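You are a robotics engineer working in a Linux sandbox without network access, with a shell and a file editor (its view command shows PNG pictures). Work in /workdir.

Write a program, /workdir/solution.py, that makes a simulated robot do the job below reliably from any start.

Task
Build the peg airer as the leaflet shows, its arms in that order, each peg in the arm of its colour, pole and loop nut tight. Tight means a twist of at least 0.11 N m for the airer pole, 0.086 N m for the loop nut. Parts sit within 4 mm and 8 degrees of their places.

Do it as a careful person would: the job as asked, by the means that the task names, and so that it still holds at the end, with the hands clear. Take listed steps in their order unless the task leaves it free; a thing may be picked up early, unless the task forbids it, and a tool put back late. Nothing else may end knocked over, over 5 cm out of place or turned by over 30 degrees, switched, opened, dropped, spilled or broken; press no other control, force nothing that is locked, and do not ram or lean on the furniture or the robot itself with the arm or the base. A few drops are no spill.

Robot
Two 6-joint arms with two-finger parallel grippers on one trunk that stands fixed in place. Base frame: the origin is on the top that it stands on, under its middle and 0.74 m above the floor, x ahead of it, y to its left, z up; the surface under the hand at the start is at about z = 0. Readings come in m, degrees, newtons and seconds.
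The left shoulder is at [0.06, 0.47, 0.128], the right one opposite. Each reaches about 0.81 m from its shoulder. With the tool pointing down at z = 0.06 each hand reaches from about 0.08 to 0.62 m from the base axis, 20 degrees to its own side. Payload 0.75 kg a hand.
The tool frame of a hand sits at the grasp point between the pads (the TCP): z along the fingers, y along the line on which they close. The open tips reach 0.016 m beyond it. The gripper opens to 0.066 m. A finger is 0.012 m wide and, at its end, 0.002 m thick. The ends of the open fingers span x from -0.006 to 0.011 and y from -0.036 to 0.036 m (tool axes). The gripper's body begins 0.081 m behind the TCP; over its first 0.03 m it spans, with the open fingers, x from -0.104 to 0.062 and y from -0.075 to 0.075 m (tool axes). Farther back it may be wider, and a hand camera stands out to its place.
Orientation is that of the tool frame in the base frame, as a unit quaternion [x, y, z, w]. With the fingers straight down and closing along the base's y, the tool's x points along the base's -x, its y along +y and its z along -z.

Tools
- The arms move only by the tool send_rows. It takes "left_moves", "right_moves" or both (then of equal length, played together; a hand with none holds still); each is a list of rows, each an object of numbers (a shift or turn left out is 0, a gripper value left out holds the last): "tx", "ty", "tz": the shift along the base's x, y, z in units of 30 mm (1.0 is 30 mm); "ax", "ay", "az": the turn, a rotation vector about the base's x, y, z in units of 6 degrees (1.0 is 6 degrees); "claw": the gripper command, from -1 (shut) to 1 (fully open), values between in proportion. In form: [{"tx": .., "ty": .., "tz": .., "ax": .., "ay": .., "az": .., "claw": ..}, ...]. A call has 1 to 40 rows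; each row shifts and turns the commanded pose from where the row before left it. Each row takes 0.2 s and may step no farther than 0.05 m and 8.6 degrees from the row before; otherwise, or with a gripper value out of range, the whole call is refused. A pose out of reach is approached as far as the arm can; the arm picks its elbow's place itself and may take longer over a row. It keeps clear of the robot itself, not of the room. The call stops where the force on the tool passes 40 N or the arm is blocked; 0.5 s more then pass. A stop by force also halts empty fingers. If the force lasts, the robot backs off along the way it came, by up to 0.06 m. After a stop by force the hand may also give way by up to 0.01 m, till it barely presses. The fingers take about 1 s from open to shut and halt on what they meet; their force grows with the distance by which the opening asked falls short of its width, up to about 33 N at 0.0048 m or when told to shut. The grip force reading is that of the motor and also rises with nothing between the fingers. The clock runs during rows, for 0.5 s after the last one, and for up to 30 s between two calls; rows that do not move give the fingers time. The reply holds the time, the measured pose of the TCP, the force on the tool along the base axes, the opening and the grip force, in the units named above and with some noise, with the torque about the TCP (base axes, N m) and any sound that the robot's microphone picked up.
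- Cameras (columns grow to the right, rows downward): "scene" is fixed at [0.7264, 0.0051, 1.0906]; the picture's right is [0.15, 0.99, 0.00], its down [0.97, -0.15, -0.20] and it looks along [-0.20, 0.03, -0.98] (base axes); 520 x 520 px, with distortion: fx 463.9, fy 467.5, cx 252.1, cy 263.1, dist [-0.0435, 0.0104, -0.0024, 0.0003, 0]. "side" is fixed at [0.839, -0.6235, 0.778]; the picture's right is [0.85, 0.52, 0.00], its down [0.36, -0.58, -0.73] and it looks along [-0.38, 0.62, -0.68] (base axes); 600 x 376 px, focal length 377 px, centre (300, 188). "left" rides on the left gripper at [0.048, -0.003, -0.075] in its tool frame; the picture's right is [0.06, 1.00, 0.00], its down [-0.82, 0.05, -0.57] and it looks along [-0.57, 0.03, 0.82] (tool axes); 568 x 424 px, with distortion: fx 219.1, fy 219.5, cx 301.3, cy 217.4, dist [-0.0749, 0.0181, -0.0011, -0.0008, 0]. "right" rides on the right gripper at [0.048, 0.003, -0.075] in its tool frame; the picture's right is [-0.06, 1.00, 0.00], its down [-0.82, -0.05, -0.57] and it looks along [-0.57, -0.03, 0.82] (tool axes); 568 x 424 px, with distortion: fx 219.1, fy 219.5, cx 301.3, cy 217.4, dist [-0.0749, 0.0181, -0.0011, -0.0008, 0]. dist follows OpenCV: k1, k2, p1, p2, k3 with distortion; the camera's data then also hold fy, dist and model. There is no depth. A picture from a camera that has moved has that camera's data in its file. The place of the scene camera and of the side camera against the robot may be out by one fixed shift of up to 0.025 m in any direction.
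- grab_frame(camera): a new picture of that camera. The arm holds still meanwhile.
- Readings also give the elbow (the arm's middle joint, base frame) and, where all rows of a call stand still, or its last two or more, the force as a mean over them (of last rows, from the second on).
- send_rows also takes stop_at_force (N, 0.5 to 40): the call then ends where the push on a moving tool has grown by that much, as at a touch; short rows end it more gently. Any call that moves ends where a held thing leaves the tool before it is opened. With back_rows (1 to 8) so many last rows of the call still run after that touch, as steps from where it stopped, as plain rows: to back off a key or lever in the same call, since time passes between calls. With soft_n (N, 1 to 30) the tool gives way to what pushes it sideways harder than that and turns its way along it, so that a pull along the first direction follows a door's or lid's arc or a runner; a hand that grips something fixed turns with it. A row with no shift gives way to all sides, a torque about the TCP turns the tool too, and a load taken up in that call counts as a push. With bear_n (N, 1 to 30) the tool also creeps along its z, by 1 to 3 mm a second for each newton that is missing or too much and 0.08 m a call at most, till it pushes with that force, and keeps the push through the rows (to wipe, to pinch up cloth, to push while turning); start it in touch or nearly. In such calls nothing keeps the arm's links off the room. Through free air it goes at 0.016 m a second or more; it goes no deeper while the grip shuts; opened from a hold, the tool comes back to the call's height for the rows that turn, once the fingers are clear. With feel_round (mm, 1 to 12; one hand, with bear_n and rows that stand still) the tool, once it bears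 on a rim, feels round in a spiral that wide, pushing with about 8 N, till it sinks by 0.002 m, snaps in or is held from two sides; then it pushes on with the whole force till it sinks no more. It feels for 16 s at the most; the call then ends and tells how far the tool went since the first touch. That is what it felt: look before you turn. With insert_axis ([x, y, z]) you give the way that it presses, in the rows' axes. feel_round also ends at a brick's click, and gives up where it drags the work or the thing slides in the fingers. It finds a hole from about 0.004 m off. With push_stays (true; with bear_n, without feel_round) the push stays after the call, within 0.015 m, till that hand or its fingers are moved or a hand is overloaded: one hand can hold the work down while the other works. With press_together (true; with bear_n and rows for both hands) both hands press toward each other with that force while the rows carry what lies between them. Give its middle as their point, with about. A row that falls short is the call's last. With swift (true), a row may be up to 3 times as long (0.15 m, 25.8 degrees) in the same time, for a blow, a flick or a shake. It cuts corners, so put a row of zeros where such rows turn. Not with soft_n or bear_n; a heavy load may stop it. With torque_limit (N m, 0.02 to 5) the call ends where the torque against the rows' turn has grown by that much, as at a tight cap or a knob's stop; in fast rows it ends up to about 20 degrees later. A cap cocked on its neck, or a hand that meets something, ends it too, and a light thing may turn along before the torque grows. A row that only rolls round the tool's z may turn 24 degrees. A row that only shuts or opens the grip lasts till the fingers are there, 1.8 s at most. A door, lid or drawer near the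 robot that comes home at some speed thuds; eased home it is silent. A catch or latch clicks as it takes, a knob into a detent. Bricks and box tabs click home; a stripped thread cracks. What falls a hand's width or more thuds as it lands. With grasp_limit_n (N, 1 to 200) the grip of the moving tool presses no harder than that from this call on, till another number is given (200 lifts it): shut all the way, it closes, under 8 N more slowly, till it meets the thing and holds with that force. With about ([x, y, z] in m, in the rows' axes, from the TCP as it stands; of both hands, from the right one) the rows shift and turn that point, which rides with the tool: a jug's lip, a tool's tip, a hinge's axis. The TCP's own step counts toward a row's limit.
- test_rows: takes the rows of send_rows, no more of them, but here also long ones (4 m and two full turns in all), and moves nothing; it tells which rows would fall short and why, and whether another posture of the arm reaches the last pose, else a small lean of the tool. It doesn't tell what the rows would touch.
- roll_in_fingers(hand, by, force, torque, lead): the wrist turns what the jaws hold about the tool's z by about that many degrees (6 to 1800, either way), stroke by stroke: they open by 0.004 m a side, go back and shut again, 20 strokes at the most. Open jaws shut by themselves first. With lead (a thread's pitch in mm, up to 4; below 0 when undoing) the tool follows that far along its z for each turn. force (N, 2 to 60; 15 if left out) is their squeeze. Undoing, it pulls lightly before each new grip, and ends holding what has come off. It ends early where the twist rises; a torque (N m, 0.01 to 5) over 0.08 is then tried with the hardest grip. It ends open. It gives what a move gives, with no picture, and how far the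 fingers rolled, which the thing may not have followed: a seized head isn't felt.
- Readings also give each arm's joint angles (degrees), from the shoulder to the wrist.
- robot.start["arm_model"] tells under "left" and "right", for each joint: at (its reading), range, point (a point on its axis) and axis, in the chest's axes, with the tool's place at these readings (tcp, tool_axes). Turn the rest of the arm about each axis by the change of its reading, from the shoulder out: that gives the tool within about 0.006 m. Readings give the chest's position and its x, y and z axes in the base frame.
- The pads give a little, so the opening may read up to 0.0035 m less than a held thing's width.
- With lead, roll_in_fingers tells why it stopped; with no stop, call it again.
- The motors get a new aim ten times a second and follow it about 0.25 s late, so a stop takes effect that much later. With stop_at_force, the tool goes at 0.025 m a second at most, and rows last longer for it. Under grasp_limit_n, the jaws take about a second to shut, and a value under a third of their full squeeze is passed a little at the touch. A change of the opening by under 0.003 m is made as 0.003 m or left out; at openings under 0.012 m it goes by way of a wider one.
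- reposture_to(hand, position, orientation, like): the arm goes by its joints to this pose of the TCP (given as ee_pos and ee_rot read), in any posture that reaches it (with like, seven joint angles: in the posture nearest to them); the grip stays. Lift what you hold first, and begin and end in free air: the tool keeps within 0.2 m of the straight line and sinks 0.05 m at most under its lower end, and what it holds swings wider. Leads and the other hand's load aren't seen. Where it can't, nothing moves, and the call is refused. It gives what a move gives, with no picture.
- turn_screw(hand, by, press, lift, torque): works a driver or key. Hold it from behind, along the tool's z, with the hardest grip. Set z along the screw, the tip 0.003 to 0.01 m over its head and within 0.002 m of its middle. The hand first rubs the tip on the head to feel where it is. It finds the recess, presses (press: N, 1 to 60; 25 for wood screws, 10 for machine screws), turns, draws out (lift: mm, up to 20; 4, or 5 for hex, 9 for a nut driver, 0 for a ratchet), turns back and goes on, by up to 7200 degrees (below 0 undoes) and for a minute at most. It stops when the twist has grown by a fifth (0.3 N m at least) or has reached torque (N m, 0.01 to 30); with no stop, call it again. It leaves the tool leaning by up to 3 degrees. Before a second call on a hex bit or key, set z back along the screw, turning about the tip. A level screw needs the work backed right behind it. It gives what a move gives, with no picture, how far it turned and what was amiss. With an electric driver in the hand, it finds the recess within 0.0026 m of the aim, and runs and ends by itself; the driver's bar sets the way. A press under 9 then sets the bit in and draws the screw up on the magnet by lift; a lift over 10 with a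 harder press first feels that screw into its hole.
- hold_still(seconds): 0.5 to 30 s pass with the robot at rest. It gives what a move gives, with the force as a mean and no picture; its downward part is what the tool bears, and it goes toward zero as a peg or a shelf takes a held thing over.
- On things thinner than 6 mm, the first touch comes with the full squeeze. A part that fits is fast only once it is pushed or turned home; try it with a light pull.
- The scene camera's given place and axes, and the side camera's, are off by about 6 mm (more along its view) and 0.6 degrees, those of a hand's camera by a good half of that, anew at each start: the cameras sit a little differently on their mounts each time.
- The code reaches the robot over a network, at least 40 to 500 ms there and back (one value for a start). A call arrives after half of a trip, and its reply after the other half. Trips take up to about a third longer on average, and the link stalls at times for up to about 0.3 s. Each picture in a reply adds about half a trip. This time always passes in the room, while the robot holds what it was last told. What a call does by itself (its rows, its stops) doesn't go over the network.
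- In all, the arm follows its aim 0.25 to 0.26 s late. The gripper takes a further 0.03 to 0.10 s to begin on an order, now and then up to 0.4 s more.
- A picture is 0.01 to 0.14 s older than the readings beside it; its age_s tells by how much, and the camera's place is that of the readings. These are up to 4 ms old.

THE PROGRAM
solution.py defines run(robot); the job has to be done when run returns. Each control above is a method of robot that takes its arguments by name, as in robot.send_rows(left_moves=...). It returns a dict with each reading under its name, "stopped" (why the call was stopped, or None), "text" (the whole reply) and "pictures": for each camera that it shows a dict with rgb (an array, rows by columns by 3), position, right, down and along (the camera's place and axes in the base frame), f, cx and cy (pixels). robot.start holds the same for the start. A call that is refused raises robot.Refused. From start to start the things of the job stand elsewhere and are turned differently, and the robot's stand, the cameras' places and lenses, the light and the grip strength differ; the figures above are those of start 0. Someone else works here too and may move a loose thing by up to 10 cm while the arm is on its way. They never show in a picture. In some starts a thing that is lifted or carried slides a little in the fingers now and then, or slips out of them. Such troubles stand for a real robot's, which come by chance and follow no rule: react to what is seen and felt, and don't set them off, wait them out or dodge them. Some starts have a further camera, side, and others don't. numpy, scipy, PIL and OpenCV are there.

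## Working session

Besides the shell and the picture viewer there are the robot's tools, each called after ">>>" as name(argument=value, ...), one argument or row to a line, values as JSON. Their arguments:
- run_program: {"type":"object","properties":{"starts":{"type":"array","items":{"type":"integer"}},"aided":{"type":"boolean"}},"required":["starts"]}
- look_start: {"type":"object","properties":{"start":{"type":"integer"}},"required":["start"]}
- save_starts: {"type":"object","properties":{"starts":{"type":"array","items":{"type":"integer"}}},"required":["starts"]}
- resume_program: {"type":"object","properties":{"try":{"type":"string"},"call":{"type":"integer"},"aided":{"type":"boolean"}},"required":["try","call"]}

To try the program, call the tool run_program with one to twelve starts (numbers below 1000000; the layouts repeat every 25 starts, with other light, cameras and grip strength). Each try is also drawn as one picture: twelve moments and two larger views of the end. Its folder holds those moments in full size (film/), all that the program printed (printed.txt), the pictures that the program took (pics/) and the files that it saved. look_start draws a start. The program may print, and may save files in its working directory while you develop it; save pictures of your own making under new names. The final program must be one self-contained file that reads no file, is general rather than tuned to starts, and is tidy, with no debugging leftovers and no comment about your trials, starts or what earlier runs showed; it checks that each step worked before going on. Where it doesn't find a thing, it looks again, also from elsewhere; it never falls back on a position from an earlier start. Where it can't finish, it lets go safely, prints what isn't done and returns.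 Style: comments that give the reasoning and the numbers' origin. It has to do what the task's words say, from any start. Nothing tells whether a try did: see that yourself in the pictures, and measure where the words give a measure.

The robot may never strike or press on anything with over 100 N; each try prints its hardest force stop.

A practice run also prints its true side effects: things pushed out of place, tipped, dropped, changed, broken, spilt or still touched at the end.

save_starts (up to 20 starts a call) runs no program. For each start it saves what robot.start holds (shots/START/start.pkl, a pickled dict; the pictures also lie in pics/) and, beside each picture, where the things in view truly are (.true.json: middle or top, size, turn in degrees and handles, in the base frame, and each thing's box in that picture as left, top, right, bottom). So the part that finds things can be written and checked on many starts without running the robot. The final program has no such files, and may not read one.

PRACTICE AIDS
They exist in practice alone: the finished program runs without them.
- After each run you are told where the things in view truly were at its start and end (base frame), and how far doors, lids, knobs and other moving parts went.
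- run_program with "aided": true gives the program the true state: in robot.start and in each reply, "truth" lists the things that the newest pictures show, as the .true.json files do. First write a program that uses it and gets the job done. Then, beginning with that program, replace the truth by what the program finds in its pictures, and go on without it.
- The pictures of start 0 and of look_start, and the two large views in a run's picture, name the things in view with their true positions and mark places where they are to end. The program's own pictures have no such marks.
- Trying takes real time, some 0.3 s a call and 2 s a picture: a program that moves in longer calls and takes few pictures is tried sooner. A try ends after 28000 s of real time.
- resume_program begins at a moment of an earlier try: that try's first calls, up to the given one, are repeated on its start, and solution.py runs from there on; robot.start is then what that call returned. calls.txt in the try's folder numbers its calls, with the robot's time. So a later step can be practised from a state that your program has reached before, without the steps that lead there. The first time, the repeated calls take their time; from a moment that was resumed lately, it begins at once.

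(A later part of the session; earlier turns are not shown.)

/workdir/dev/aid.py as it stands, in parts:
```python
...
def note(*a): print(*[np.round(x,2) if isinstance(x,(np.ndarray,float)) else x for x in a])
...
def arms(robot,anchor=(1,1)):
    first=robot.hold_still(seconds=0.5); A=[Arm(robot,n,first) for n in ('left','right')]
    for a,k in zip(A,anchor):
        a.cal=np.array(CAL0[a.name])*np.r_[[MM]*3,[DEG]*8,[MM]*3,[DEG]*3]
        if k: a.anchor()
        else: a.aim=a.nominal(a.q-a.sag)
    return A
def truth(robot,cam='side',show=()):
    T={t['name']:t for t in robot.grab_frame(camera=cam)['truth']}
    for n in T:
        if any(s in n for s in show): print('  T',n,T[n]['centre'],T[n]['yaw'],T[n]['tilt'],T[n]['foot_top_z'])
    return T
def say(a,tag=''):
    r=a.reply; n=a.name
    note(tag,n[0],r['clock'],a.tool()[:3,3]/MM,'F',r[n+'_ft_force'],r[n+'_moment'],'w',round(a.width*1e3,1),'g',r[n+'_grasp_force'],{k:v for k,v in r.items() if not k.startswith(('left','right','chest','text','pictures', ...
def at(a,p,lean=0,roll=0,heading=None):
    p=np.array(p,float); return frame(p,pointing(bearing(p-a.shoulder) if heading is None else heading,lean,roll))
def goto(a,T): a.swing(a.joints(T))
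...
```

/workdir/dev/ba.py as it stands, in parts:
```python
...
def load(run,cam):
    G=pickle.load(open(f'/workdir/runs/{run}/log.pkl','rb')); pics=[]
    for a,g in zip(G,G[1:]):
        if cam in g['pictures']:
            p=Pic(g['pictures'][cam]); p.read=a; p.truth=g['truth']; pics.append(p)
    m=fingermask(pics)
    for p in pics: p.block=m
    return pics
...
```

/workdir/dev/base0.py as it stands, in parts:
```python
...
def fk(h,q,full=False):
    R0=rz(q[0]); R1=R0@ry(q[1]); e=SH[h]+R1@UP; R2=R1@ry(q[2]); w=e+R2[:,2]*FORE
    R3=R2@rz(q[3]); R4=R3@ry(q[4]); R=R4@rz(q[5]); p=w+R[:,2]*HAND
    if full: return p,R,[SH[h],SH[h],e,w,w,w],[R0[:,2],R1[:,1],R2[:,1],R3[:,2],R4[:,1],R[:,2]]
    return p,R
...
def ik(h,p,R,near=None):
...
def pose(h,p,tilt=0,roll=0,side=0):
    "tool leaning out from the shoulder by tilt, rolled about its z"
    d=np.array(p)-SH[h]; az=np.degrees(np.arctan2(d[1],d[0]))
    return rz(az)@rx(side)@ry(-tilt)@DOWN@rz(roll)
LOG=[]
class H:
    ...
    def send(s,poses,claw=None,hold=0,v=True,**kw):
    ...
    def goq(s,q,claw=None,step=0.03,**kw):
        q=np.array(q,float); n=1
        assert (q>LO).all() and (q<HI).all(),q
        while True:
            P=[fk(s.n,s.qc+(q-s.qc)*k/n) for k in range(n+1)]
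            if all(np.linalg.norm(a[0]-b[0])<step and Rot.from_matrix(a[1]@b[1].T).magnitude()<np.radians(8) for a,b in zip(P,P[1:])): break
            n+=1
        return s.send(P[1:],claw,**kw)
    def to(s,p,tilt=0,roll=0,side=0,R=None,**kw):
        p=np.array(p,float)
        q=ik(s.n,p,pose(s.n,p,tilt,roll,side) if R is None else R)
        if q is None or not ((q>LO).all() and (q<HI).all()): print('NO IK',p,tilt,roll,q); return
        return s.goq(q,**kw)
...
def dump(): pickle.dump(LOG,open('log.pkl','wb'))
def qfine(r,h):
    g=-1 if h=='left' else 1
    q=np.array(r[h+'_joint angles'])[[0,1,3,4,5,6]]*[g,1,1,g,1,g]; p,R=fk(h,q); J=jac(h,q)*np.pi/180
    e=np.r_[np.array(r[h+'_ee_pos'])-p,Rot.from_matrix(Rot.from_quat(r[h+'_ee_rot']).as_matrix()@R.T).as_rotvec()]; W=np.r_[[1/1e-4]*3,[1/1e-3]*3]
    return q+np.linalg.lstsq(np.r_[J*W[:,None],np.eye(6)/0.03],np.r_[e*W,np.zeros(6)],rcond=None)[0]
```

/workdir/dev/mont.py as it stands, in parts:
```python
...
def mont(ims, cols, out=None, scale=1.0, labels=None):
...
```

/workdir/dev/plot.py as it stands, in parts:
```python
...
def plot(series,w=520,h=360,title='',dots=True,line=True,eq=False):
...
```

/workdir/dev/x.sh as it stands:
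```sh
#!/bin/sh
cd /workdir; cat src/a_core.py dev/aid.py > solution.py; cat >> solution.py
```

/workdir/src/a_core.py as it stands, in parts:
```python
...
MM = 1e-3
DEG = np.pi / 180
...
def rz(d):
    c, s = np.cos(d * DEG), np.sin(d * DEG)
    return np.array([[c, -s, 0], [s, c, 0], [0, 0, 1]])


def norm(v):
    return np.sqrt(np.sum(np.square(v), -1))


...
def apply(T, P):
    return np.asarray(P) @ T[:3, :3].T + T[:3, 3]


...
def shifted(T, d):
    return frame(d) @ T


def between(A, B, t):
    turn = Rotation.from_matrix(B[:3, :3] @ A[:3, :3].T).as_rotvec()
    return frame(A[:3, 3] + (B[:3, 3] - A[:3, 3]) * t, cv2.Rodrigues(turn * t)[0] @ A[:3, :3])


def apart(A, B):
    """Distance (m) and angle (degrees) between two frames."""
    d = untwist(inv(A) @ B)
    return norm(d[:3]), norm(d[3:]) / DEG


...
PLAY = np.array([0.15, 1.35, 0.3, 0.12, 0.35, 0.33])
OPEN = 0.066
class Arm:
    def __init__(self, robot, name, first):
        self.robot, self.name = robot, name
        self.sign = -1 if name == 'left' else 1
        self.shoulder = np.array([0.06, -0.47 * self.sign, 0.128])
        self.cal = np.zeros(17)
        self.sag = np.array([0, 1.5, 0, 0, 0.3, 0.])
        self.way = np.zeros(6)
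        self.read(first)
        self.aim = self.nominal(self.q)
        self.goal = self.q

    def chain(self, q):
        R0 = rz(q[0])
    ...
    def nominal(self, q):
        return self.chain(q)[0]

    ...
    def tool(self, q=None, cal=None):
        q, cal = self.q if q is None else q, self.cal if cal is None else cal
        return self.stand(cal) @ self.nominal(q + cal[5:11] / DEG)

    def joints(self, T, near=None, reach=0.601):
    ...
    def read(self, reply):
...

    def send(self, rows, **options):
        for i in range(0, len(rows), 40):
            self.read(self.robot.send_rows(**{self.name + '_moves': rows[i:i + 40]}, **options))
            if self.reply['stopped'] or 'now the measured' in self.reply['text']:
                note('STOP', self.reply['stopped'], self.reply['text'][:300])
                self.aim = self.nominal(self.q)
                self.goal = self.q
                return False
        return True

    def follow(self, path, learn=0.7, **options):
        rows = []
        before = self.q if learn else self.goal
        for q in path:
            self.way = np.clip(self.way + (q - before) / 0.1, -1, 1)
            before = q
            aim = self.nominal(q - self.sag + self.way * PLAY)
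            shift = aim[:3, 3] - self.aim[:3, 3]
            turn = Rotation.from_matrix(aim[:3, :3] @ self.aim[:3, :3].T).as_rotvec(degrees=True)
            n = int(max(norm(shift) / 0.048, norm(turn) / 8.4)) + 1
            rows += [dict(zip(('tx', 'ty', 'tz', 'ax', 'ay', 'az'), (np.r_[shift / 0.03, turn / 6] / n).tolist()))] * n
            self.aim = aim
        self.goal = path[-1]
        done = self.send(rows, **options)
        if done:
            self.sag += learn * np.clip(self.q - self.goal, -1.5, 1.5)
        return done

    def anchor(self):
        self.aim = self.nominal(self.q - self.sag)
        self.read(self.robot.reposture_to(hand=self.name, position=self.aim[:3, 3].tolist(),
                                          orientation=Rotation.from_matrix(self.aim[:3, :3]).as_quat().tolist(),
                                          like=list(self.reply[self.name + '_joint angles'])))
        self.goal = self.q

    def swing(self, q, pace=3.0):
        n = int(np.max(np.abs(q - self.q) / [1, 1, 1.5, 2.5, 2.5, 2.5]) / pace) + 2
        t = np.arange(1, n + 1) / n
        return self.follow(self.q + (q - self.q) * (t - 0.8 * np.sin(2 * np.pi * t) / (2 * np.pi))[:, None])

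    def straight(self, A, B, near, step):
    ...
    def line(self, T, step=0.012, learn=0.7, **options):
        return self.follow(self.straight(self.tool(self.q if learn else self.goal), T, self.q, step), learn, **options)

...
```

View /workdir/v/a.png

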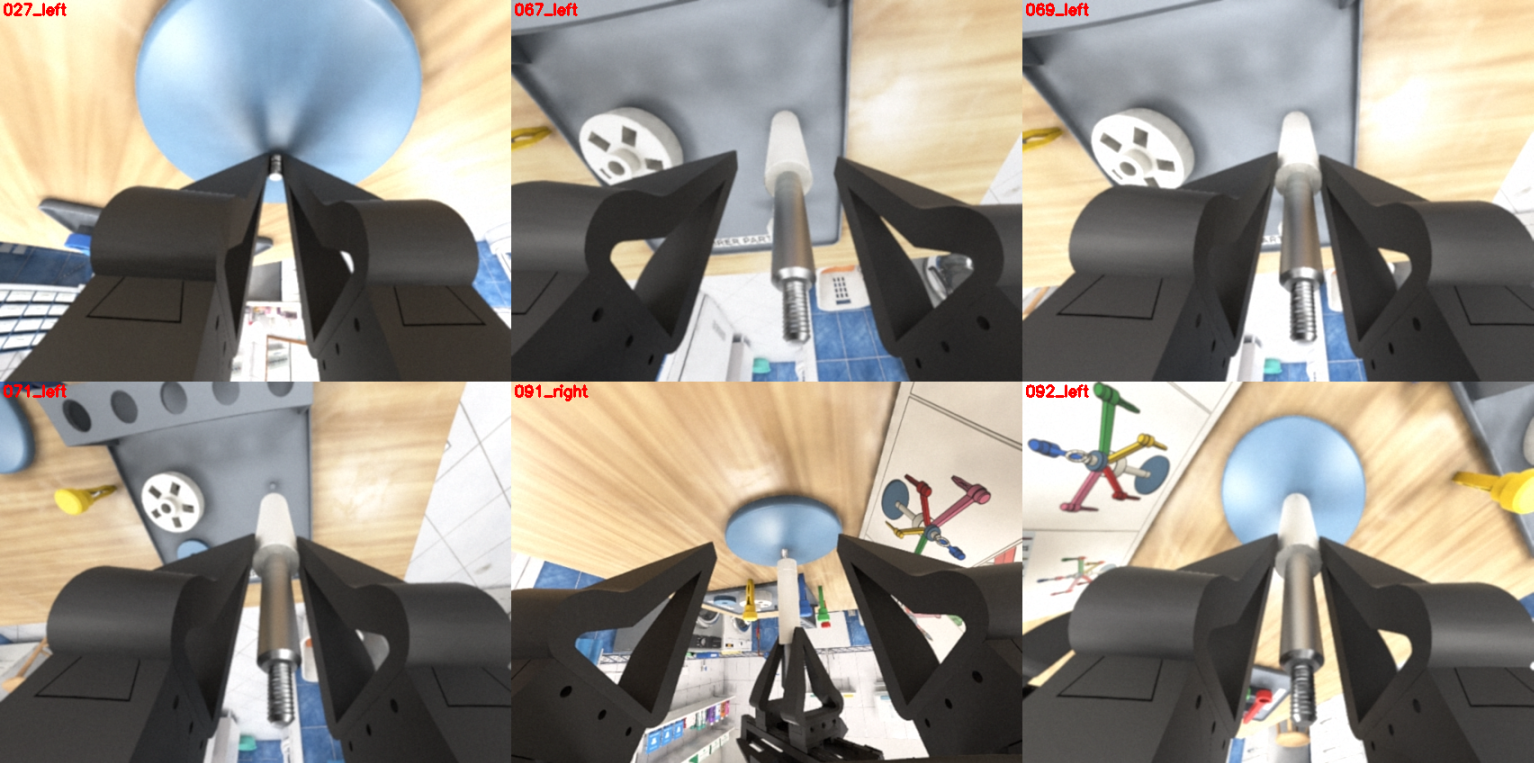

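```bash
cd /workdir; python3 - <<'E'
import sys; sys.path.insert(0,'dev')
from base0 import *; from plot import *; from mont import *
G=pickle.load(open('runs/007_start0/log.pkl','rb')); ims=[]
for tag in ('sweep0','sweep1','sweep2','sweep4','sweep5','still'):
    I=[i for i,g in enumerate(G) if g['tag']==tag]; S=G[I[0]-1:I[-1]+1]; Q=np.array([qfine(g,'right') for g in S]); C=np.array([g['qc'] for g in S])
    j=int(tag[-1]) if tag!='still' else 0
    print(tag,C[0],np.diff([g['clock'] for g in S])[:10])
    ims.append(plot([(range(len(Q)),Q[:,k]-C[0,k]) for k in range(6)]+[(range(len(Q)),C[:,j]-C[0,j])],title=tag))
mont(ims,3,'v/a.png',0.9)
print(S[2]['text'])
E
```

```text
sweep0 [43.3634 28.4316 62.2872 -0.     89.2812  0.    ] [0.8 0.9 0.8 0.9 0.9 0.8 0.9 0.9 0.8 0.9]
sweep1 [43.3634 28.4316 62.2872 -0.     89.2812 -0.    ] [0.9 0.8 0.9 0.9 0.8 0.9 0.9 0.9 0.9 0.9]
sweep2 [43.3634 28.4316 62.2872 -0.     89.2812 -0.    ] [0.8 0.9 0.8 0.9 0.9 0.9 0.8 0.9 0.8 0.9]
sweep4 [43.3634 28.4316 62.2872 -0.     89.2812  0.    ] [0.8 0.9 0.8 0.9 0.9 0.9 0.8 0.9 0.9 0.8]
sweep5 [43.3634 28.4316 62.2872 -0.     89.2812  0.    ] [0.9 0.8 0.9 0.8 0.9 0.9 0.8 0.9 0.8 0.9]
still [43.3634 28.4316 62.2872 -0.     89.2812  0.    ] [0.9 0.8 0.9 0.8 1.  0.9 0.9 0.8 0.9 0.9]
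clock: 427.7
left_ee_pos: [0.3626, 0.3994, 0.2412]
left_ee_rot: [-0.002, 1.0, 0.002, -0.014]
left_ft_force: [8.0, -2.4, 3.1]
left_mean force: [7.82, -2.63, 3.44]
left_moment: [0.07, 0.19, 0.0]
left_gripper_width: 0.0659
left_grasp_force: 0.0
left_joint angles: [13.0, -8.1, 0.0, 96.7, 0.1, 93.1, 13.2]
left_elbow: [0.076, 0.4661, 0.433]
right_ee_pos: [0.4192, -0.1322, 0.1517]
right_ee_rot: [-0.37, 0.929, -0.005, -0.01]
right_ft_force: [-12.2, -12.6, -6.1]
right_mean force: [-12.81, -12.58, -6.02]
right_moment: [0.23, -0.32, 0.0]
right_gripper_width: 0.0659
right_grasp_force: 0.0
right_joint angles: [43.3, 29.1, 0.0, 62.8, -0.1, 89.4, -0.1]
right_elbow: [0.204, -0.3339, 0.361]
right joints allow a turn about the tool's z of: [170.0, -170.0]
chest position: [0.0001, -0.0, 0.1281]
chest axes: [[1.0, 0.0, 0.0], [0.0, 1.0, 0.0], [0.0, 0.0, 1.0]]
```

View /workdir/v/a.png

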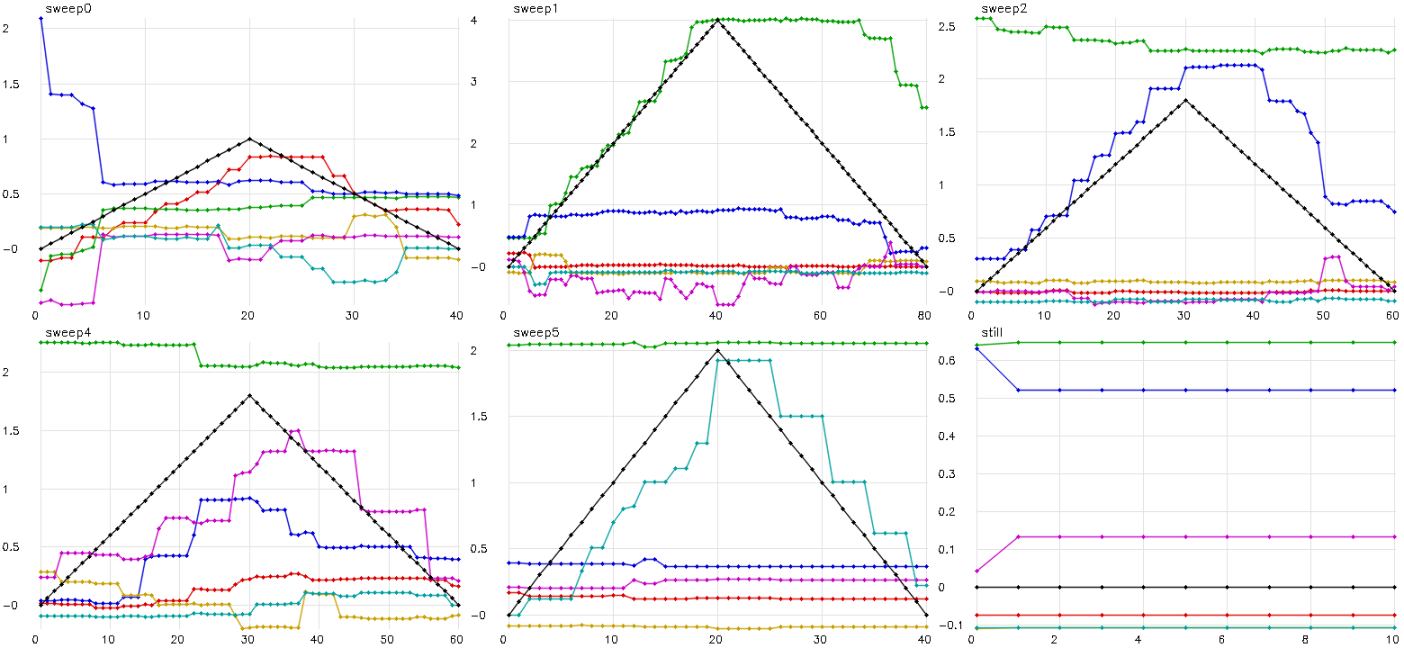

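```bash
cd /workdir; python3 - <<'E'
import sys; sys.path.insert(0,'dev')
from base0 import *
G=pickle.load(open('runs/007_start0/log.pkl','rb'))+pickle.load(open('runs/009_start0/log.pkl','rb'))
Q=np.array([qfine(g,'right') for g in G if g.get('hand')=='right'])
per=np.arange(0.06,0.14,0.00002)
for j in range(6):
    u=Q[np.r_[True,np.abs(np.diff(Q[:,j]))>0.04],j]
    a=np.abs(np.exp(2j*np.pi*u[:,None]/per).mean(0)); print(j,len(u),per[a.argmax()],a.max().round(2),np.abs(np.exp(2j*np.pi*u/(360/4096)).mean()).round(2))
E
cat dev/base0.py > solution.py; cat >> solution.py <<'E'
def run(robot):
    R=H(robot,'right')
    p=np.array([0.38,-0.05,0.17]); Ro=pose('right',p)
    L=H(robot,'left'); L.to([0.3,0.35,0.3],v=False)
    def rep(q,tag):
        p,Ro=fk('right',q)
        R.last=robot.reposture_to(hand='right',position=list(p),orientation=list(Rot.from_matrix(Ro).as_quat()))
        R.p=p; R.R=Ro; R.qc=q.copy(); LOG.append(dict(R.last,tag=tag,qc=q.copy()))
    q0=ik('right',p,Ro); rep(q0,'')
    back=np.array([1.,3,2,1.5,2,1.5])
    for tag,n,kw in (('a',1,dict(hold=3)),('b',2,dict(stop_at_force=40))):
        for k in range(20):
            q=q0+max(0,k-7)*0.04
            R.send([fk('right',q-back/2)]+[fk('right',q-back)],v=False)
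            R.send([fk('right',q-back*(1-i/n)) for i in range(1,n+1)],v=False,**kw); LOG[-1]['tag']=tag
    for k in range(20):
        q=q0+max(0,k-7)*0.04
        rep(q-back,''); rep(q,'c')
    for k in range(40):
        q=q+(0.04 if k<15 else -0.04); rep(q,'d')
    print(R.last['text'])
    for k in range(40):
        q=q+(0.04 if k<25 else -0.04); R.goq(q,v=False,hold=2); LOG[-1]['tag']='e'
    dump()
E
```

```text
0 123 0.06561999999999976 0.25 0.05
1 132 0.10001999999999836 0.31 0.15
2 208 0.10001999999999836 0.44 0.07
3 103 0.10007999999999836 0.73 0.13
4 223 0.09991999999999837 0.45 0.08
5 135 0.09995999999999837 0.8 0.08
```

>>> run_program(
  starts=[0],
  aided=true,
)

```text
start 0: the program ran to its end; ended at 247 s after 202 calls; force stops 0; side effects: none; picture: runs/011_start0/film.png
truly, at the start (base frame, m): airer foot middle [0.453, -0.029, 0.016], turned 98.0 degrees; airer hub middle [0.498, 0.26, 0.023], turned 90.0 degrees; red airer arm middle [0.566, -0.303, 0.022], turned 106.0 degrees; red swivel peg middle [0.361, 0.416, 0.038], turned 125.0 degrees; yellow airer arm middle [0.436, -0.341, 0.022], turned 106.0 degrees; yellow swivel peg middle [0.47, 0.176, 0.038], turned -161.0 degrees; green airer arm middle [0.522, -0.316, 0.022], turned 106.0 degrees; green swivel peg middle [0.352, 0.276, 0.038], turned -100.0 degrees; blue airer arm middle [0.393, -0.353, 0.022], turned 106.0 degrees; blue swivel peg middle [0.374, 0.186, 0.038], turned 95.0 degrees; pink airer arm middle [0.479, -0.328, 0.022], turned 106.0 degrees; pink swivel peg middle [0.651, 0.227, 0.038], turned 109.0 degrees; clamp disc middle [0.58, 0.26, 0.01], turned 90.0 degrees; airer pole middle [0.495, 0.39, 0.08], turned 90.0 degrees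; loop nut middle [0.58, 0.38, 0.029], turned 90.0 degrees; airer leaflet middle [0.175, 0.01, 0.133], turned 84.0 degrees
truly, at the end (base frame, m): airer foot middle [0.453, -0.029, 0.016], turned 98.0 degrees; airer hub middle [0.498, 0.26, 0.023], turned 90.0 degrees; red airer arm middle [0.566, -0.303, 0.022], turned 106.0 degrees; red swivel peg middle [0.361, 0.416, 0.038], turned 125.0 degrees; yellow airer arm middle [0.436, -0.341, 0.022], turned 106.0 degrees; yellow swivel peg middle [0.47, 0.176, 0.038], turned -161.0 degrees; green airer arm middle [0.522, -0.316, 0.022], turned 106.0 degrees; green swivel peg middle [0.352, 0.276, 0.038], turned -100.0 degrees; blue airer arm middle [0.393, -0.353, 0.022], turned 106.0 degrees; blue swivel peg middle [0.374, 0.186, 0.038], turned 95.0 degrees; pink airer arm middle [0.479, -0.328, 0.022], turned 106.0 degrees; pink swivel peg middle [0.651, 0.227, 0.038], turned 109.0 degrees; clamp disc middle [0.58, 0.26, 0.01], turned 90.0 degrees; airer pole middle [0.495, 0.39, 0.08], turned 90.0 degrees; loop nut middle [0.58, 0.38, 0.029], turned 90.0 degrees; airer leaflet middle [0.175, 0.01, 0.133], turned 84.0 degrees
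clock: 196.0
left_ee_pos: [0.3037, 0.347, 0.3003]
left_ee_rot: [0.229, 0.973, -0.007, -0.005]
left_ft_force: [7.4, -4.7, 4.9]
left_moment: [-0.07, -0.27, 0.06]
left_gripper_width: 0.0659
left_grasp_force: 0.0
left_joint angles: [26.1, -14.6, 0.0, 91.7, 0.9, 103.3, -0.3]
left_elbow: [0.044, 0.4781, 0.433]
right_ee_pos: [0.3778, -0.0483, 0.1536]
right_ee_rot: [-0.445, 0.896, -0.006, -0.016]
right_ft_force: [5.3, 6.6, 3.2]
right_moment: [-0.05, 0.12, -0.02]
right_gripper_width: 0.0659
right_grasp_force: 0.1
right_joint angles: [52.9, 39.4, 0.0, 44.6, 0.2, 98.0, 0.0]
right_elbow: [0.2029, -0.281, 0.322]
chest position: [0.0001, -0.0, 0.1281]
chest axes: [[1.0, 0.0, 0.0], [0.0, 1.0, 0.0], [0.0, 0.0, 1.0]]
```

```bash
cd /workdir; python3 - <<'E'
import sys; sys.path.insert(0,'dev')
from base0 import *; from plot import *; from mont import *
G=pickle.load(open('runs/011_start0/log.pkl','rb')); ims=[]
for tag in 'abcde':
    S=[g for g in G if g['tag']==tag]; Q=np.array([qfine(g,'right') for g in S]); C=np.array([g['qc'] for g in S]); E=Q-C
    print(tag,E.mean(0).round(2),E[1:].std(0).round(3),np.diff([g['clock'] for g in S]).mean())
    if tag in 'de': E=np.c_[Q-C[0],C[:,0]-C[0,0]]
    ims.append(plot([(range(len(E)),e) for e in E.T],title=tag))
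mont(ims,3,'v/a.png',0.8)
E
```

```text
a [-0.14  0.6  -0.31 -0.01 -0.05 -0.29] [0.099 0.283 0.453 0.087 0.268 0.143] 2.5526315789473686
b [-0.12  0.4  -0.11 -0.09 -0.13 -0.31] [0.081 0.235 0.491 0.1   0.228 0.155] 3.473684210526316
c [-0.16  0.27 -0.16 -0.16 -0.27 -0.35] [0.038 0.092 0.154 0.071 0.154 0.151] 1.847368421052632
d [-0.    0.84  0.24  0.05  0.09  0.07] [0.131 0.391 0.106 0.165 0.235 0.212] 0.8641025641025638
e [-0.13  1.02  0.33 -0.04 -0.07 -0.28] [0.107 0.249 0.131 0.103 0.177 0.165] 1.2666666666666662
```

View /workdir/v/a.png

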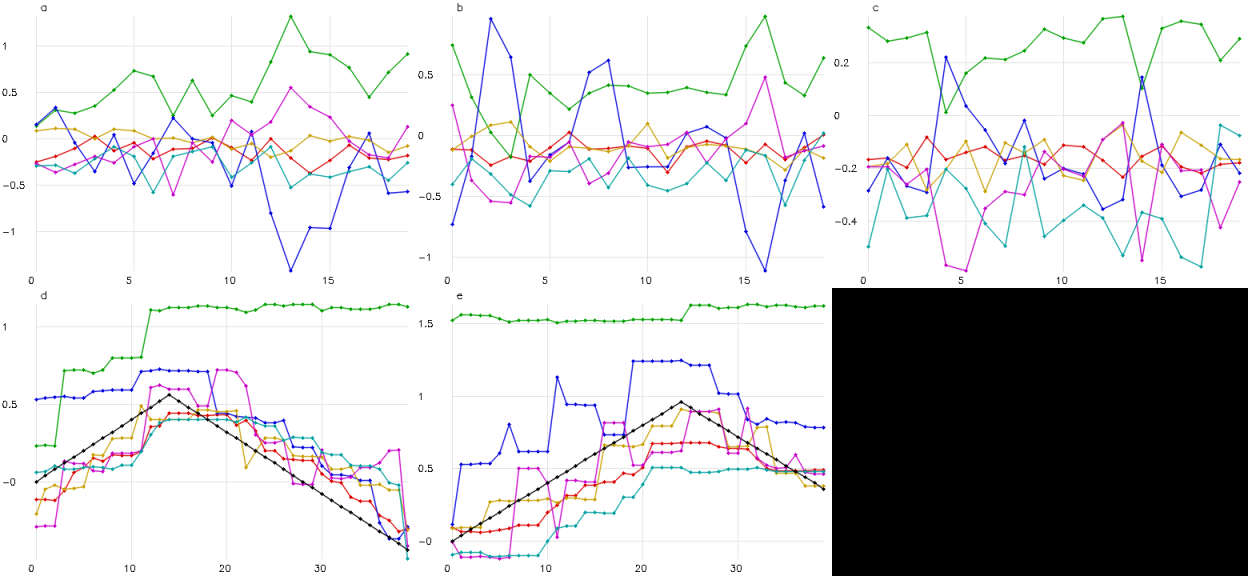

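```bash
cd /workdir; dev/x.sh <<'E'
def run(robot):
    L,R=arms(robot)
    goto(L,at(L,[0.36,0.35,0.28]))
    rng=np.random.default_rng(0); pt=np.array([0,0,0.035]); OUT=[]
    goto(R,at(R,[0.38,-0.06,0.2]))
    for trial in range(32):
        var=trial%4
        T=at(R,np.array([0.38,-0.06,0.17])+rng.normal(0,0.006,3))
        R.line(shifted(T,[0,0,0.035])); R.line(T,0.008)
        a=R.goal-R.sag+R.way*PLAY*[0.5,0.5,0.3,0.5,0.5,0.5]; E=[]
        for k in range(16):
            C,piv,ax=R.chain(R.q); miss=apply(T,pt)-apply(R.tool(),pt); E.append(miss/MM)
            if norm(miss[:2])<0.3*MM: break
            J=np.r_[np.cross(ax,apply(C,pt)-piv).T,ax.T]*DEG
            if var==0: a=a+np.linalg.solve(J,np.r_[miss[:2]*0.7,0,0,0,0])
            elif var==3: a[[0,4]]+=np.linalg.solve(J[:2][:,[0,4]],miss[:2]*0.7)
            else: a[3:5]+=np.linalg.solve(J[:2,3:5],miss[:2]*0.7)
            if var==2:
                R.aim=R.nominal(a); R.read(robot.reposture_to(hand='right',position=R.aim[:3,3].tolist(),orientation=Rotation.from_matrix(R.aim[:3,:3]).as_quat().tolist()))
            else:
                aim=R.nominal(a); row=np.r_[(aim[:3,3]-R.aim[:3,3])/0.03,Rotation.from_matrix(aim[:3,:3]@R.aim[:3,:3].T).as_rotvec(degrees=True)/6]; R.aim=aim
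                R.send([dict(zip(('tx','ty','tz','ax','ay','az'),row.tolist()))])
        OUT.append((var,np.array(E)@rz(52),apart(R.tool(),T)[1]))
    pickle.dump(OUT,open('log.pkl','wb'))
E
```

```text
(no output)
```

>>> run_program(
  starts=[0],
  aided=true,
)

```text
start 0: the program ran to its end; ended at 457 s after 476 calls; force stops 0; side effects: none; picture: runs/012_start0/film.png
truly, at the start (base frame, m): airer foot middle [0.453, -0.029, 0.016], turned 98.0 degrees; airer hub middle [0.498, 0.26, 0.023], turned 90.0 degrees; red airer arm middle [0.566, -0.303, 0.022], turned 106.0 degrees; red swivel peg middle [0.361, 0.416, 0.038], turned 125.0 degrees; yellow airer arm middle [0.436, -0.341, 0.022], turned 106.0 degrees; yellow swivel peg middle [0.47, 0.176, 0.038], turned -161.0 degrees; green airer arm middle [0.522, -0.316, 0.022], turned 106.0 degrees; green swivel peg middle [0.352, 0.276, 0.038], turned -100.0 degrees; blue airer arm middle [0.393, -0.353, 0.022], turned 106.0 degrees; blue swivel peg middle [0.374, 0.186, 0.038], turned 95.0 degrees; pink airer arm middle [0.479, -0.328, 0.022], turned 106.0 degrees; pink swivel peg middle [0.651, 0.227, 0.038], turned 109.0 degrees; clamp disc middle [0.58, 0.26, 0.01], turned 90.0 degrees; airer pole middle [0.495, 0.39, 0.08], turned 90.0 degrees; loop nut middle [0.58, 0.38, 0.029], turned 90.0 degrees; airer leaflet middle [0.175, 0.01, 0.133], turned 84.0 degrees
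truly, at the end (base frame, m): airer foot middle [0.453, -0.029, 0.016], turned 98.0 degrees; airer hub middle [0.498, 0.26, 0.023], turned 90.0 degrees; red airer arm middle [0.566, -0.303, 0.022], turned 106.0 degrees; red swivel peg middle [0.361, 0.416, 0.038], turned 125.0 degrees; yellow airer arm middle [0.436, -0.341, 0.022], turned 106.0 degrees; yellow swivel peg middle [0.47, 0.176, 0.038], turned -161.0 degrees; green airer arm middle [0.522, -0.316, 0.022], turned 106.0 degrees; green swivel peg middle [0.352, 0.276, 0.038], turned -100.0 degrees; blue airer arm middle [0.393, -0.353, 0.022], turned 106.0 degrees; blue swivel peg middle [0.374, 0.186, 0.038], turned 95.0 degrees; pink airer arm middle [0.479, -0.328, 0.022], turned 106.0 degrees; pink swivel peg middle [0.651, 0.227, 0.038], turned 109.0 degrees; clamp disc middle [0.58, 0.26, 0.01], turned 90.0 degrees; airer pole middle [0.495, 0.39, 0.08], turned 90.0 degrees; loop nut middle [0.58, 0.38, 0.029], turned 90.0 degrees; airer leaflet middle [0.175, 0.01, 0.133], turned 84.0 degrees
```

```bash
cd /workdir; python3 - <<'E'
import sys; sys.path.insert(0,'dev')
from base0 import *; from plot import *; from mont import *
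G=pickle.load(open('runs/012_start0/log.pkl','rb')); ims=[]
for ax in range(3):
  for v in range(4):
    S=[g for g in G if g[0]==v]
    if ax==0: print(v,[len(s[1]) for s in S],[int(np.argmax(np.r_[np.hypot(*s[1][:,:2].T),0]<0.6)) for s in S],np.round([s[2] for s in S],1))
    ims.append(plot([(range(len(s[1])),s[1][:,ax]) for s in S],400,260,title=f'v{v} ax{ax}'))
mont(ims,4,'v/a.png',0.9)
E
```

```text
0 [2, 16, 16, 16, 16, 8, 16, 16] [1, 3, 3, 1, 3, 2, 7, 3] [0.3 0.2 0.4 0.2 0.9 0.4 0.4 0.2]
1 [16, 12, 16, 7, 16, 16, 16, 7] [16, 11, 6, 3, 16, 1, 12, 1] [0.5 0.4 0.2 1.1 0.2 0.2 0.2 0.6]
2 [16, 16, 16, 16, 16, 3, 16, 16] [15, 3, 4, 2, 1, 2, 1, 3] [0.6 0.6 0.4 0.4 0.1 0.6 0.1 1.1]
3 [5, 10, 16, 6, 16, 16, 6, 16] [3, 9, 1, 1, 3, 4, 1, 9] [0.5 0.2 0.3 0.2 0.4 0.7 0.3 0.3]
```

View /workdir/v/a.png

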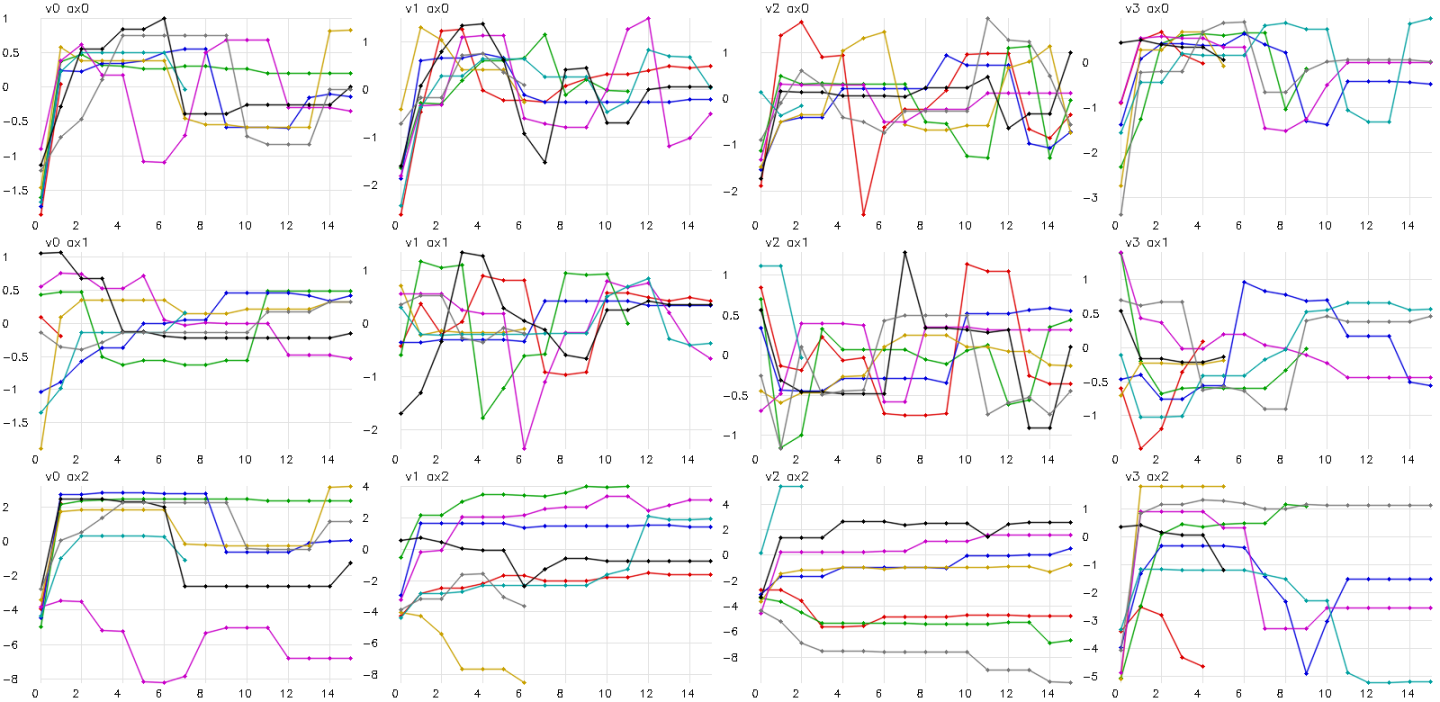

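```bash
cd /workdir; python3 - <<'E'
s=open('src/a_core.py').read()
i=s.index("    def send(self, rows")
s=s[:i]+'''    def send(self, rows, **options):
        for i in range(0, len(rows), 40):
            self.read(self.robot.send_rows(**{self.name + '_moves': rows[i:i + 40]}, **options))
            if self.reply['stopped'] or 'now the measured' in self.reply['text']:
                note('STOP', self.reply['stopped'], self.reply['text'].split('clock')[0])
                self.aim = self.goal = self.q
                return False
        return True

    def steer(self, aims, rest=0, **options):
        rows = []
        for aim in aims:
            A, B = self.nominal(self.aim), self.nominal(aim)
            shift, turn = B[:3, 3] - A[:3, 3], Rotation.from_matrix(B[:3, :3] @ A[:3, :3].T).as_rotvec(degrees=True)
            n = int(max(norm(shift) / 0.048, norm(turn) / 8.4)) + 1
            rows += [dict(zip(('tx', 'ty', 'tz', 'ax', 'ay', 'az'), (np.r_[shift / 0.03, turn / 6] / n).tolist()))] * n
            self.aim = aim
        return self.send(rows + [{'tx': 0.0}] * rest, **options)

    def follow(self, path, learn=0.7, **options):
        aims = []
        before = self.q if learn else self.goal
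        for q in path:
            self.way = np.clip(self.way + (q - before) / 0.1, -1, 1)
            aims.append(q - self.sag + self.way * PLAY)
            before = q
        self.goal = path[-1]
        done = self.steer(aims, 2, **options)
        if done:
            self.sag += learn * np.clip(self.q - self.goal, -1.5, 1.5)
        return done

    def anchor(self):
        self.aim = self.q - self.sag
        T = self.nominal(self.aim)
        self.read(self.robot.reposture_to(hand=self.name, position=T[:3, 3].tolist(),
                                          orientation=Rotation.from_matrix(T[:3, :3]).as_quat().tolist(),
                                          like=list(self.reply[self.name + '_joint angles'])))
        self.goal, self.way = self.q, np.zeros(6)

    def swing(self, q, pace=3.0):
        n = int(np.max(np.abs(q - self.q) / [1, 1, 1.5, 2.5, 2.5, 2.5]) / pace) + 2
        t = np.arange(1, n + 1) / n
        return self.follow(self.q + (q - self.q) * (t - 0.8 * np.sin(2 * np.pi * t) / (2 * np.pi))[:, None])

    def straight(self, A, B, near, step):
        distance, angle = apart(A, B)
        n = int(max(distance / step, angle / 6)) + 1
        path = []
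        for k in range(1, n + 1):
            near = self.joints(between(A, B, k / n), near, 0.604)
            if near is None:
                return None
            path.append(near)
        return path

    def line(self, T, step=0.012, learn=0.7, **options):
        return self.follow(self.straight(self.tool(self.q if learn else self.goal), T, self.q, step), learn, **options)

    def joint_step(self, shift, turn=(0, 0, 0), point=(0, 0, 0)):
        T, pivots, axes = self.chain(self.q)
        return np.linalg.solve(np.r_[np.cross(axes, apply(T, point) - pivots).T, axes.T] * DEG, np.r_[shift, turn])

    def sink(self, depth, rows=1, rest=1):
        step = depth / norm(self.tool()[:2, 3] - self.shoulder[:2]) / DEG
        slack = (np.sign(step) - self.way[1]) * PLAY[1] * 0.85
        self.way[1] = np.sign(step)
        return self.steer([self.aim + np.eye(6)[1] * (slack + step * k / rows) for k in range(1, rows + 1)], rest)

    def settle(self, T, point=(0, 0, 0), across=0.7 * MM, height=2 * MM, tries=14):
        for k in range(tries):
            miss = apply(T, point) - apply(self.tool(), point)
            if abs(miss[2]) > height:
                self.sink(0.7 * miss[2])
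            elif norm(miss[:2]) > across:
                self.steer([self.aim + self.joint_step(0.7 * miss * [1, 1, 0])], 1)
            else:
                break
        note('settle', k, (apply(self.tool(), point) - apply(T, point)) / MM)

    def jaws(self, width, force=200):
        self.send([{'claw': float(np.clip(2 * width / OPEN - 1, -1, 1))}], grasp_limit_n=force)
        return self.width
'''
s=s.replace("""        self.aim = self.nominal(self.q)
        self.goal = self.q

    def chain""","""        self.aim = self.goal = self.q

    def chain""")
open('src/a_core.py','w').write(s)
s=open('dev/aid.py').read().replace("a.aim=a.nominal(a.q-a.sag)","a.aim=a.q-a.sag"); open('dev/aid.py','w').write(s)
E
dev/x.sh <<'E'
def run(robot):
    L,R=arms(robot)
    goto(R,at(R,[0.36,-0.25,0.25]))
    T=at(L,[0.453,-0.029,0.036],25); T=shifted(T,-0.009*T[:3,2]*[1,1,0])
    L.jaws(0.03)
    goto(L,shifted(T,[0,0,0.12])); L.line(shifted(T,[0,0,0.02])); L.line(T,0.005); L.settle(T,height=3*MM)
    L.jaws(0); say(L,'stud')
    U=shifted(T,[0.365-0.453,0.06+0.029,0]); L.line(U,0.006,learn=0); say(L); truth(robot,'side',['foot'])
    L.jaws(0.03); L.line(shifted(U,[0,0,0.2]),0.02); F=truth(robot,'side',['foot'])['airer foot']['centre']
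    T=at(L,[0.495,0.39,0.092]); L.jaws(0.05)
    goto(L,shifted(T,[0,0,0.13])); L.line(T,0.008); L.settle(T)
    L.jaws(0); say(L,'pole')
    L.sink(-0.025,4); say(L)
    L.line(shifted(T,[0,0,0.11])); say(L); truth(robot,'left',['pole'])
    U=at(L,[F[0],F[1],0.088+0.038])
    goto(L,shifted(U,[0,0,0.075])); L.line(U,0.008); L.settle(U,(0,0,0.088),0.6*MM); say(L)
    goto(R,at(R,[0.35,-0.03,0.05],35,0,75)); truth(robot,'right',['pole','foot'])
    for k in range(8): L.sink(0.002); say(L,'down')
    truth(robot,'right',['pole','foot'])
    for k in range(6):
        L.steer([L.aim+np.eye(6)[5]*25],1); say(L,'turn')
    truth(robot,'right',['pole','foot'])
    for k in range(3):
        L.read(robot.roll_in_fingers(hand='left',by=720,lead=1.25,torque=0.15)); say(L,'roll'); print(L.reply['text'].split('clock')[0])
        truth(robot,'right',['pole','foot'])
E
```

```text
(no output)
```

>>> run_program(
  starts=[0],
  aided=true,
)

```text
start 0: the program crashed; ended at 57 s after 33 calls; force stops 0; side effects: none; picture: runs/013_start0/film.png
truly, at the start (base frame, m): airer foot middle [0.453, -0.029, 0.016], turned 98.0 degrees; airer hub middle [0.498, 0.26, 0.023], turned 90.0 degrees; red airer arm middle [0.566, -0.303, 0.022], turned 106.0 degrees; red swivel peg middle [0.361, 0.416, 0.038], turned 125.0 degrees; yellow airer arm middle [0.436, -0.341, 0.022], turned 106.0 degrees; yellow swivel peg middle [0.47, 0.176, 0.038], turned -161.0 degrees; green airer arm middle [0.522, -0.316, 0.022], turned 106.0 degrees; green swivel peg middle [0.352, 0.276, 0.038], turned -100.0 degrees; blue airer arm middle [0.393, -0.353, 0.022], turned 106.0 degrees; blue swivel peg middle [0.374, 0.186, 0.038], turned 95.0 degrees; pink airer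 arm middle [0.479, -0.328, 0.022], turned 106.0 degrees; pink swivel peg middle [0.651, 0.227, 0.038], turned 109.0 degrees; clamp disc middle [0.58, 0.26, 0.01], turned 90.0 degrees; airer pole middle [0.495, 0.39, 0.08], turned 90.0 degrees; loop nut middle [0.58, 0.38, 0.029], turned 90.0 degrees; airer leaflet middle [0.175, 0.01, 0.133], turned 84.0 degrees
truly, at the end (base frame, m): airer foot middle [0.405, 0.024, 0.016], turned 112.0 degrees; airer hub middle [0.498, 0.26, 0.023], turned 90.0 degrees; red airer arm middle [0.566, -0.303, 0.022], turned 106.0 degrees; red swivel peg middle [0.361, 0.416, 0.038], turned 125.0 degrees; yellow airer arm middle [0.436, -0.341, 0.022], turned 106.0 degrees; yellow swivel peg middle [0.47, 0.176, 0.038], turned -161.0 degrees; green airer arm middle [0.522, -0.316, 0.022], turned 106.0 degrees; green swivel peg middle [0.352, 0.276, 0.038], turned -100.0 degrees; blue airer arm middle [0.393, -0.353, 0.022], turned 106.0 degrees; blue swivel peg middle [0.374, 0.186, 0.038], turned 95.0 degrees; pink airer arm middle [0.479, -0.328, 0.022], turned 106.0 degrees; pink swivel peg middle [0.651, 0.227, 0.038], turned 109.0 degrees; clamp disc middle [0.58, 0.26, 0.01], turned 90.0 degrees; airer pole middle [0.495, 0.39, 0.08], turned 90.0 degrees; loop nut middle [0.58, 0.38, 0.029], turned 90.0 degrees; airer parts tray middle [0.51, 0.32, 0.037], turned 90.0 degrees
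settle 0 [-0.09 -0.54  2.42]
stud l 16.6 [450.71 -26.65  38.44] F [-7.2, 7.8, 4.6] [-0.14, -0.1, -0.03] w 7.2 g 33.0 {}
STOP stopped in row 16 (left hand): the held thing left the tool; the commanded pose is now the measured one 
 l 20.9 [386.24  41.07  39.09] F [-3.4, 3.1, -0.8] [-0.08, -0.16, -0.02] w 0.0 g 26.6 {'stopped': 'stopped in row 16 (left hand): the held thing left the tool; the commanded pose is now the measured one', 'stopped in row 16 (left hand)': 'the held thing left the tool; the commanded pose is now the measured one'}
  T airer foot [0.405, 0.024, 0.016] 112.0 0 [0.0, 0.032]
  T airer foot [0.405, 0.024, 0.016] 112.0 0 [0.0, 0.032]
settle 13 [-163.14   20.    138.29]
pole l 55.5 [332.12 410.   229.92] F [-7.9, -0.4, 5.4] [-0.03, -0.02, 0.07] w 0.0 g 24.4 {}
 l 56.7 [342.33 408.49 233.21] F [-6.6, 0.8, 2.8] [-0.03, -0.26, 0.0] w 0.0 g 24.0 {}
Traceback (most recent call last):
  File "solution.py", line 278, in run
    L.line(shifted(T,[0,0,0.11])); say(L); truth(robot,'left',['pole'])
    ~~~~~~^^^^^^^^^^^^^^^^^^^^^^^
  File "solution.py", line 211, in line
    return self.follow(self.straight(self.tool(self.q if learn else self.goal), T, self.q, step), learn, **options)
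           ~~~~~~~~~~~^^^^^^^^^^^^^^^^^^^^^^^^^^^^^^^^^^^^^^^^^^^^^^^^^^^^^^^^^^^^^^^^^^^^^^^^^^^^^^^^^^^^^^^^^^^^^
  File "solution.py", line 176, in follow
    for q in path:
             ^^^^
TypeError: 'NoneType' object is not iterable
```

View /workdir/runs/013_start0/film.png

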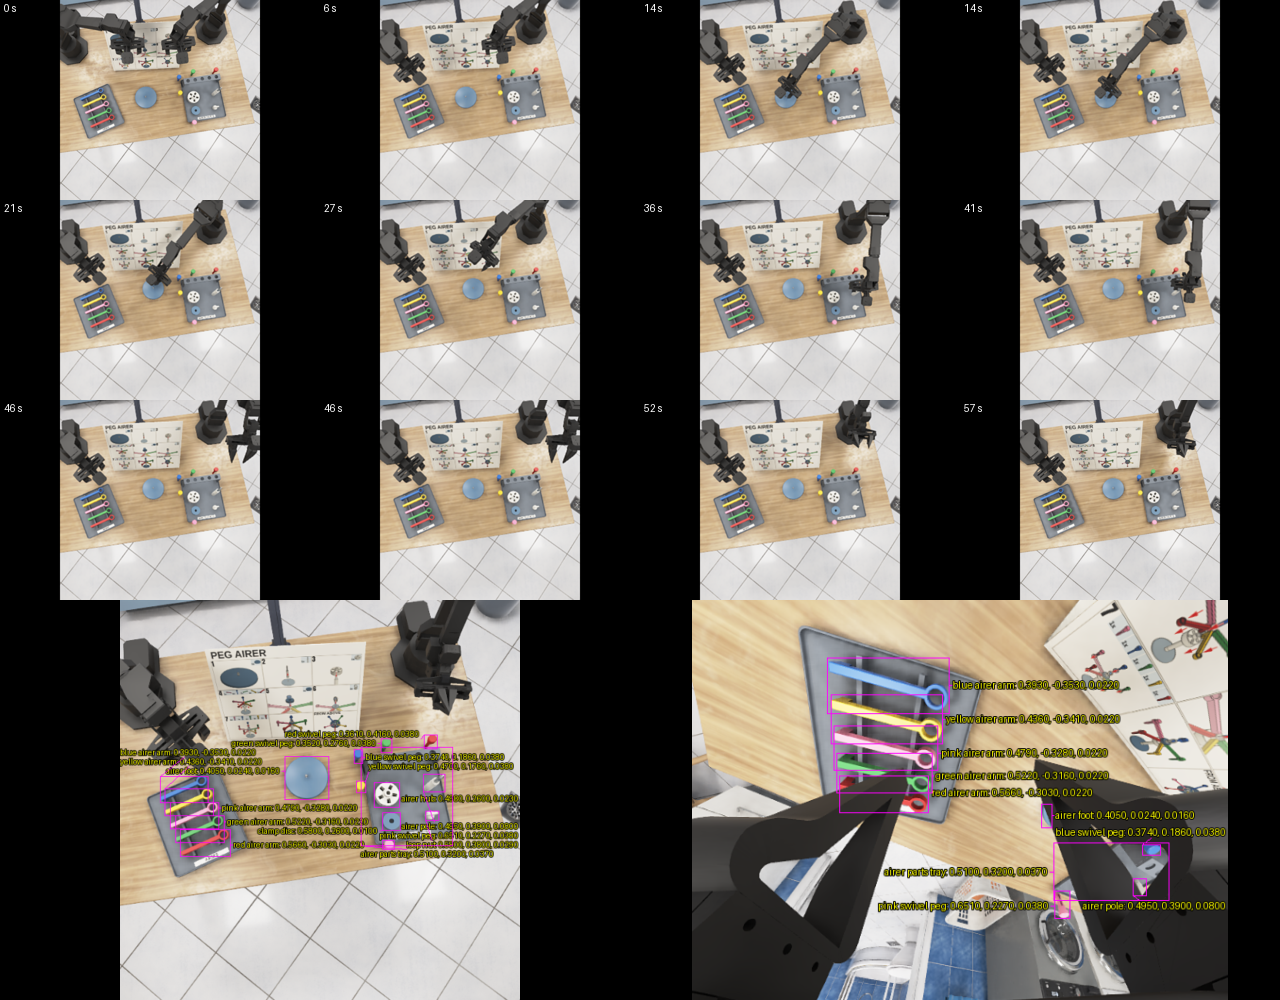

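```bash
cd /workdir; cat runs/013_start0/calls.txt | cut -c1-220 | tail -24
```

```text
10 20.9 s send_rows
11 21.1 s grab_frame
12 22.4 s send_rows
13 25.7 s send_rows
14 25.9 s grab_frame
15 27.2 s send_rows
16 31.5 s send_rows
17 36.0 s send_rows
18 37.1 s send_rows
19 38.2 s send_rows
20 39.2 s send_rows
21 40.3 s send_rows
22 41.4 s send_rows
23 42.5 s send_rows
24 43.6 s send_rows
25 44.9 s send_rows
26 46.4 s send_rows
27 48.4 s send_rows
28 49.4 s send_rows
29 52.1 s send_rows
30 53.1 s send_rows
31 54.0 s send_rows
32 55.5 s send_rows
33 56.7 s send_rows
```

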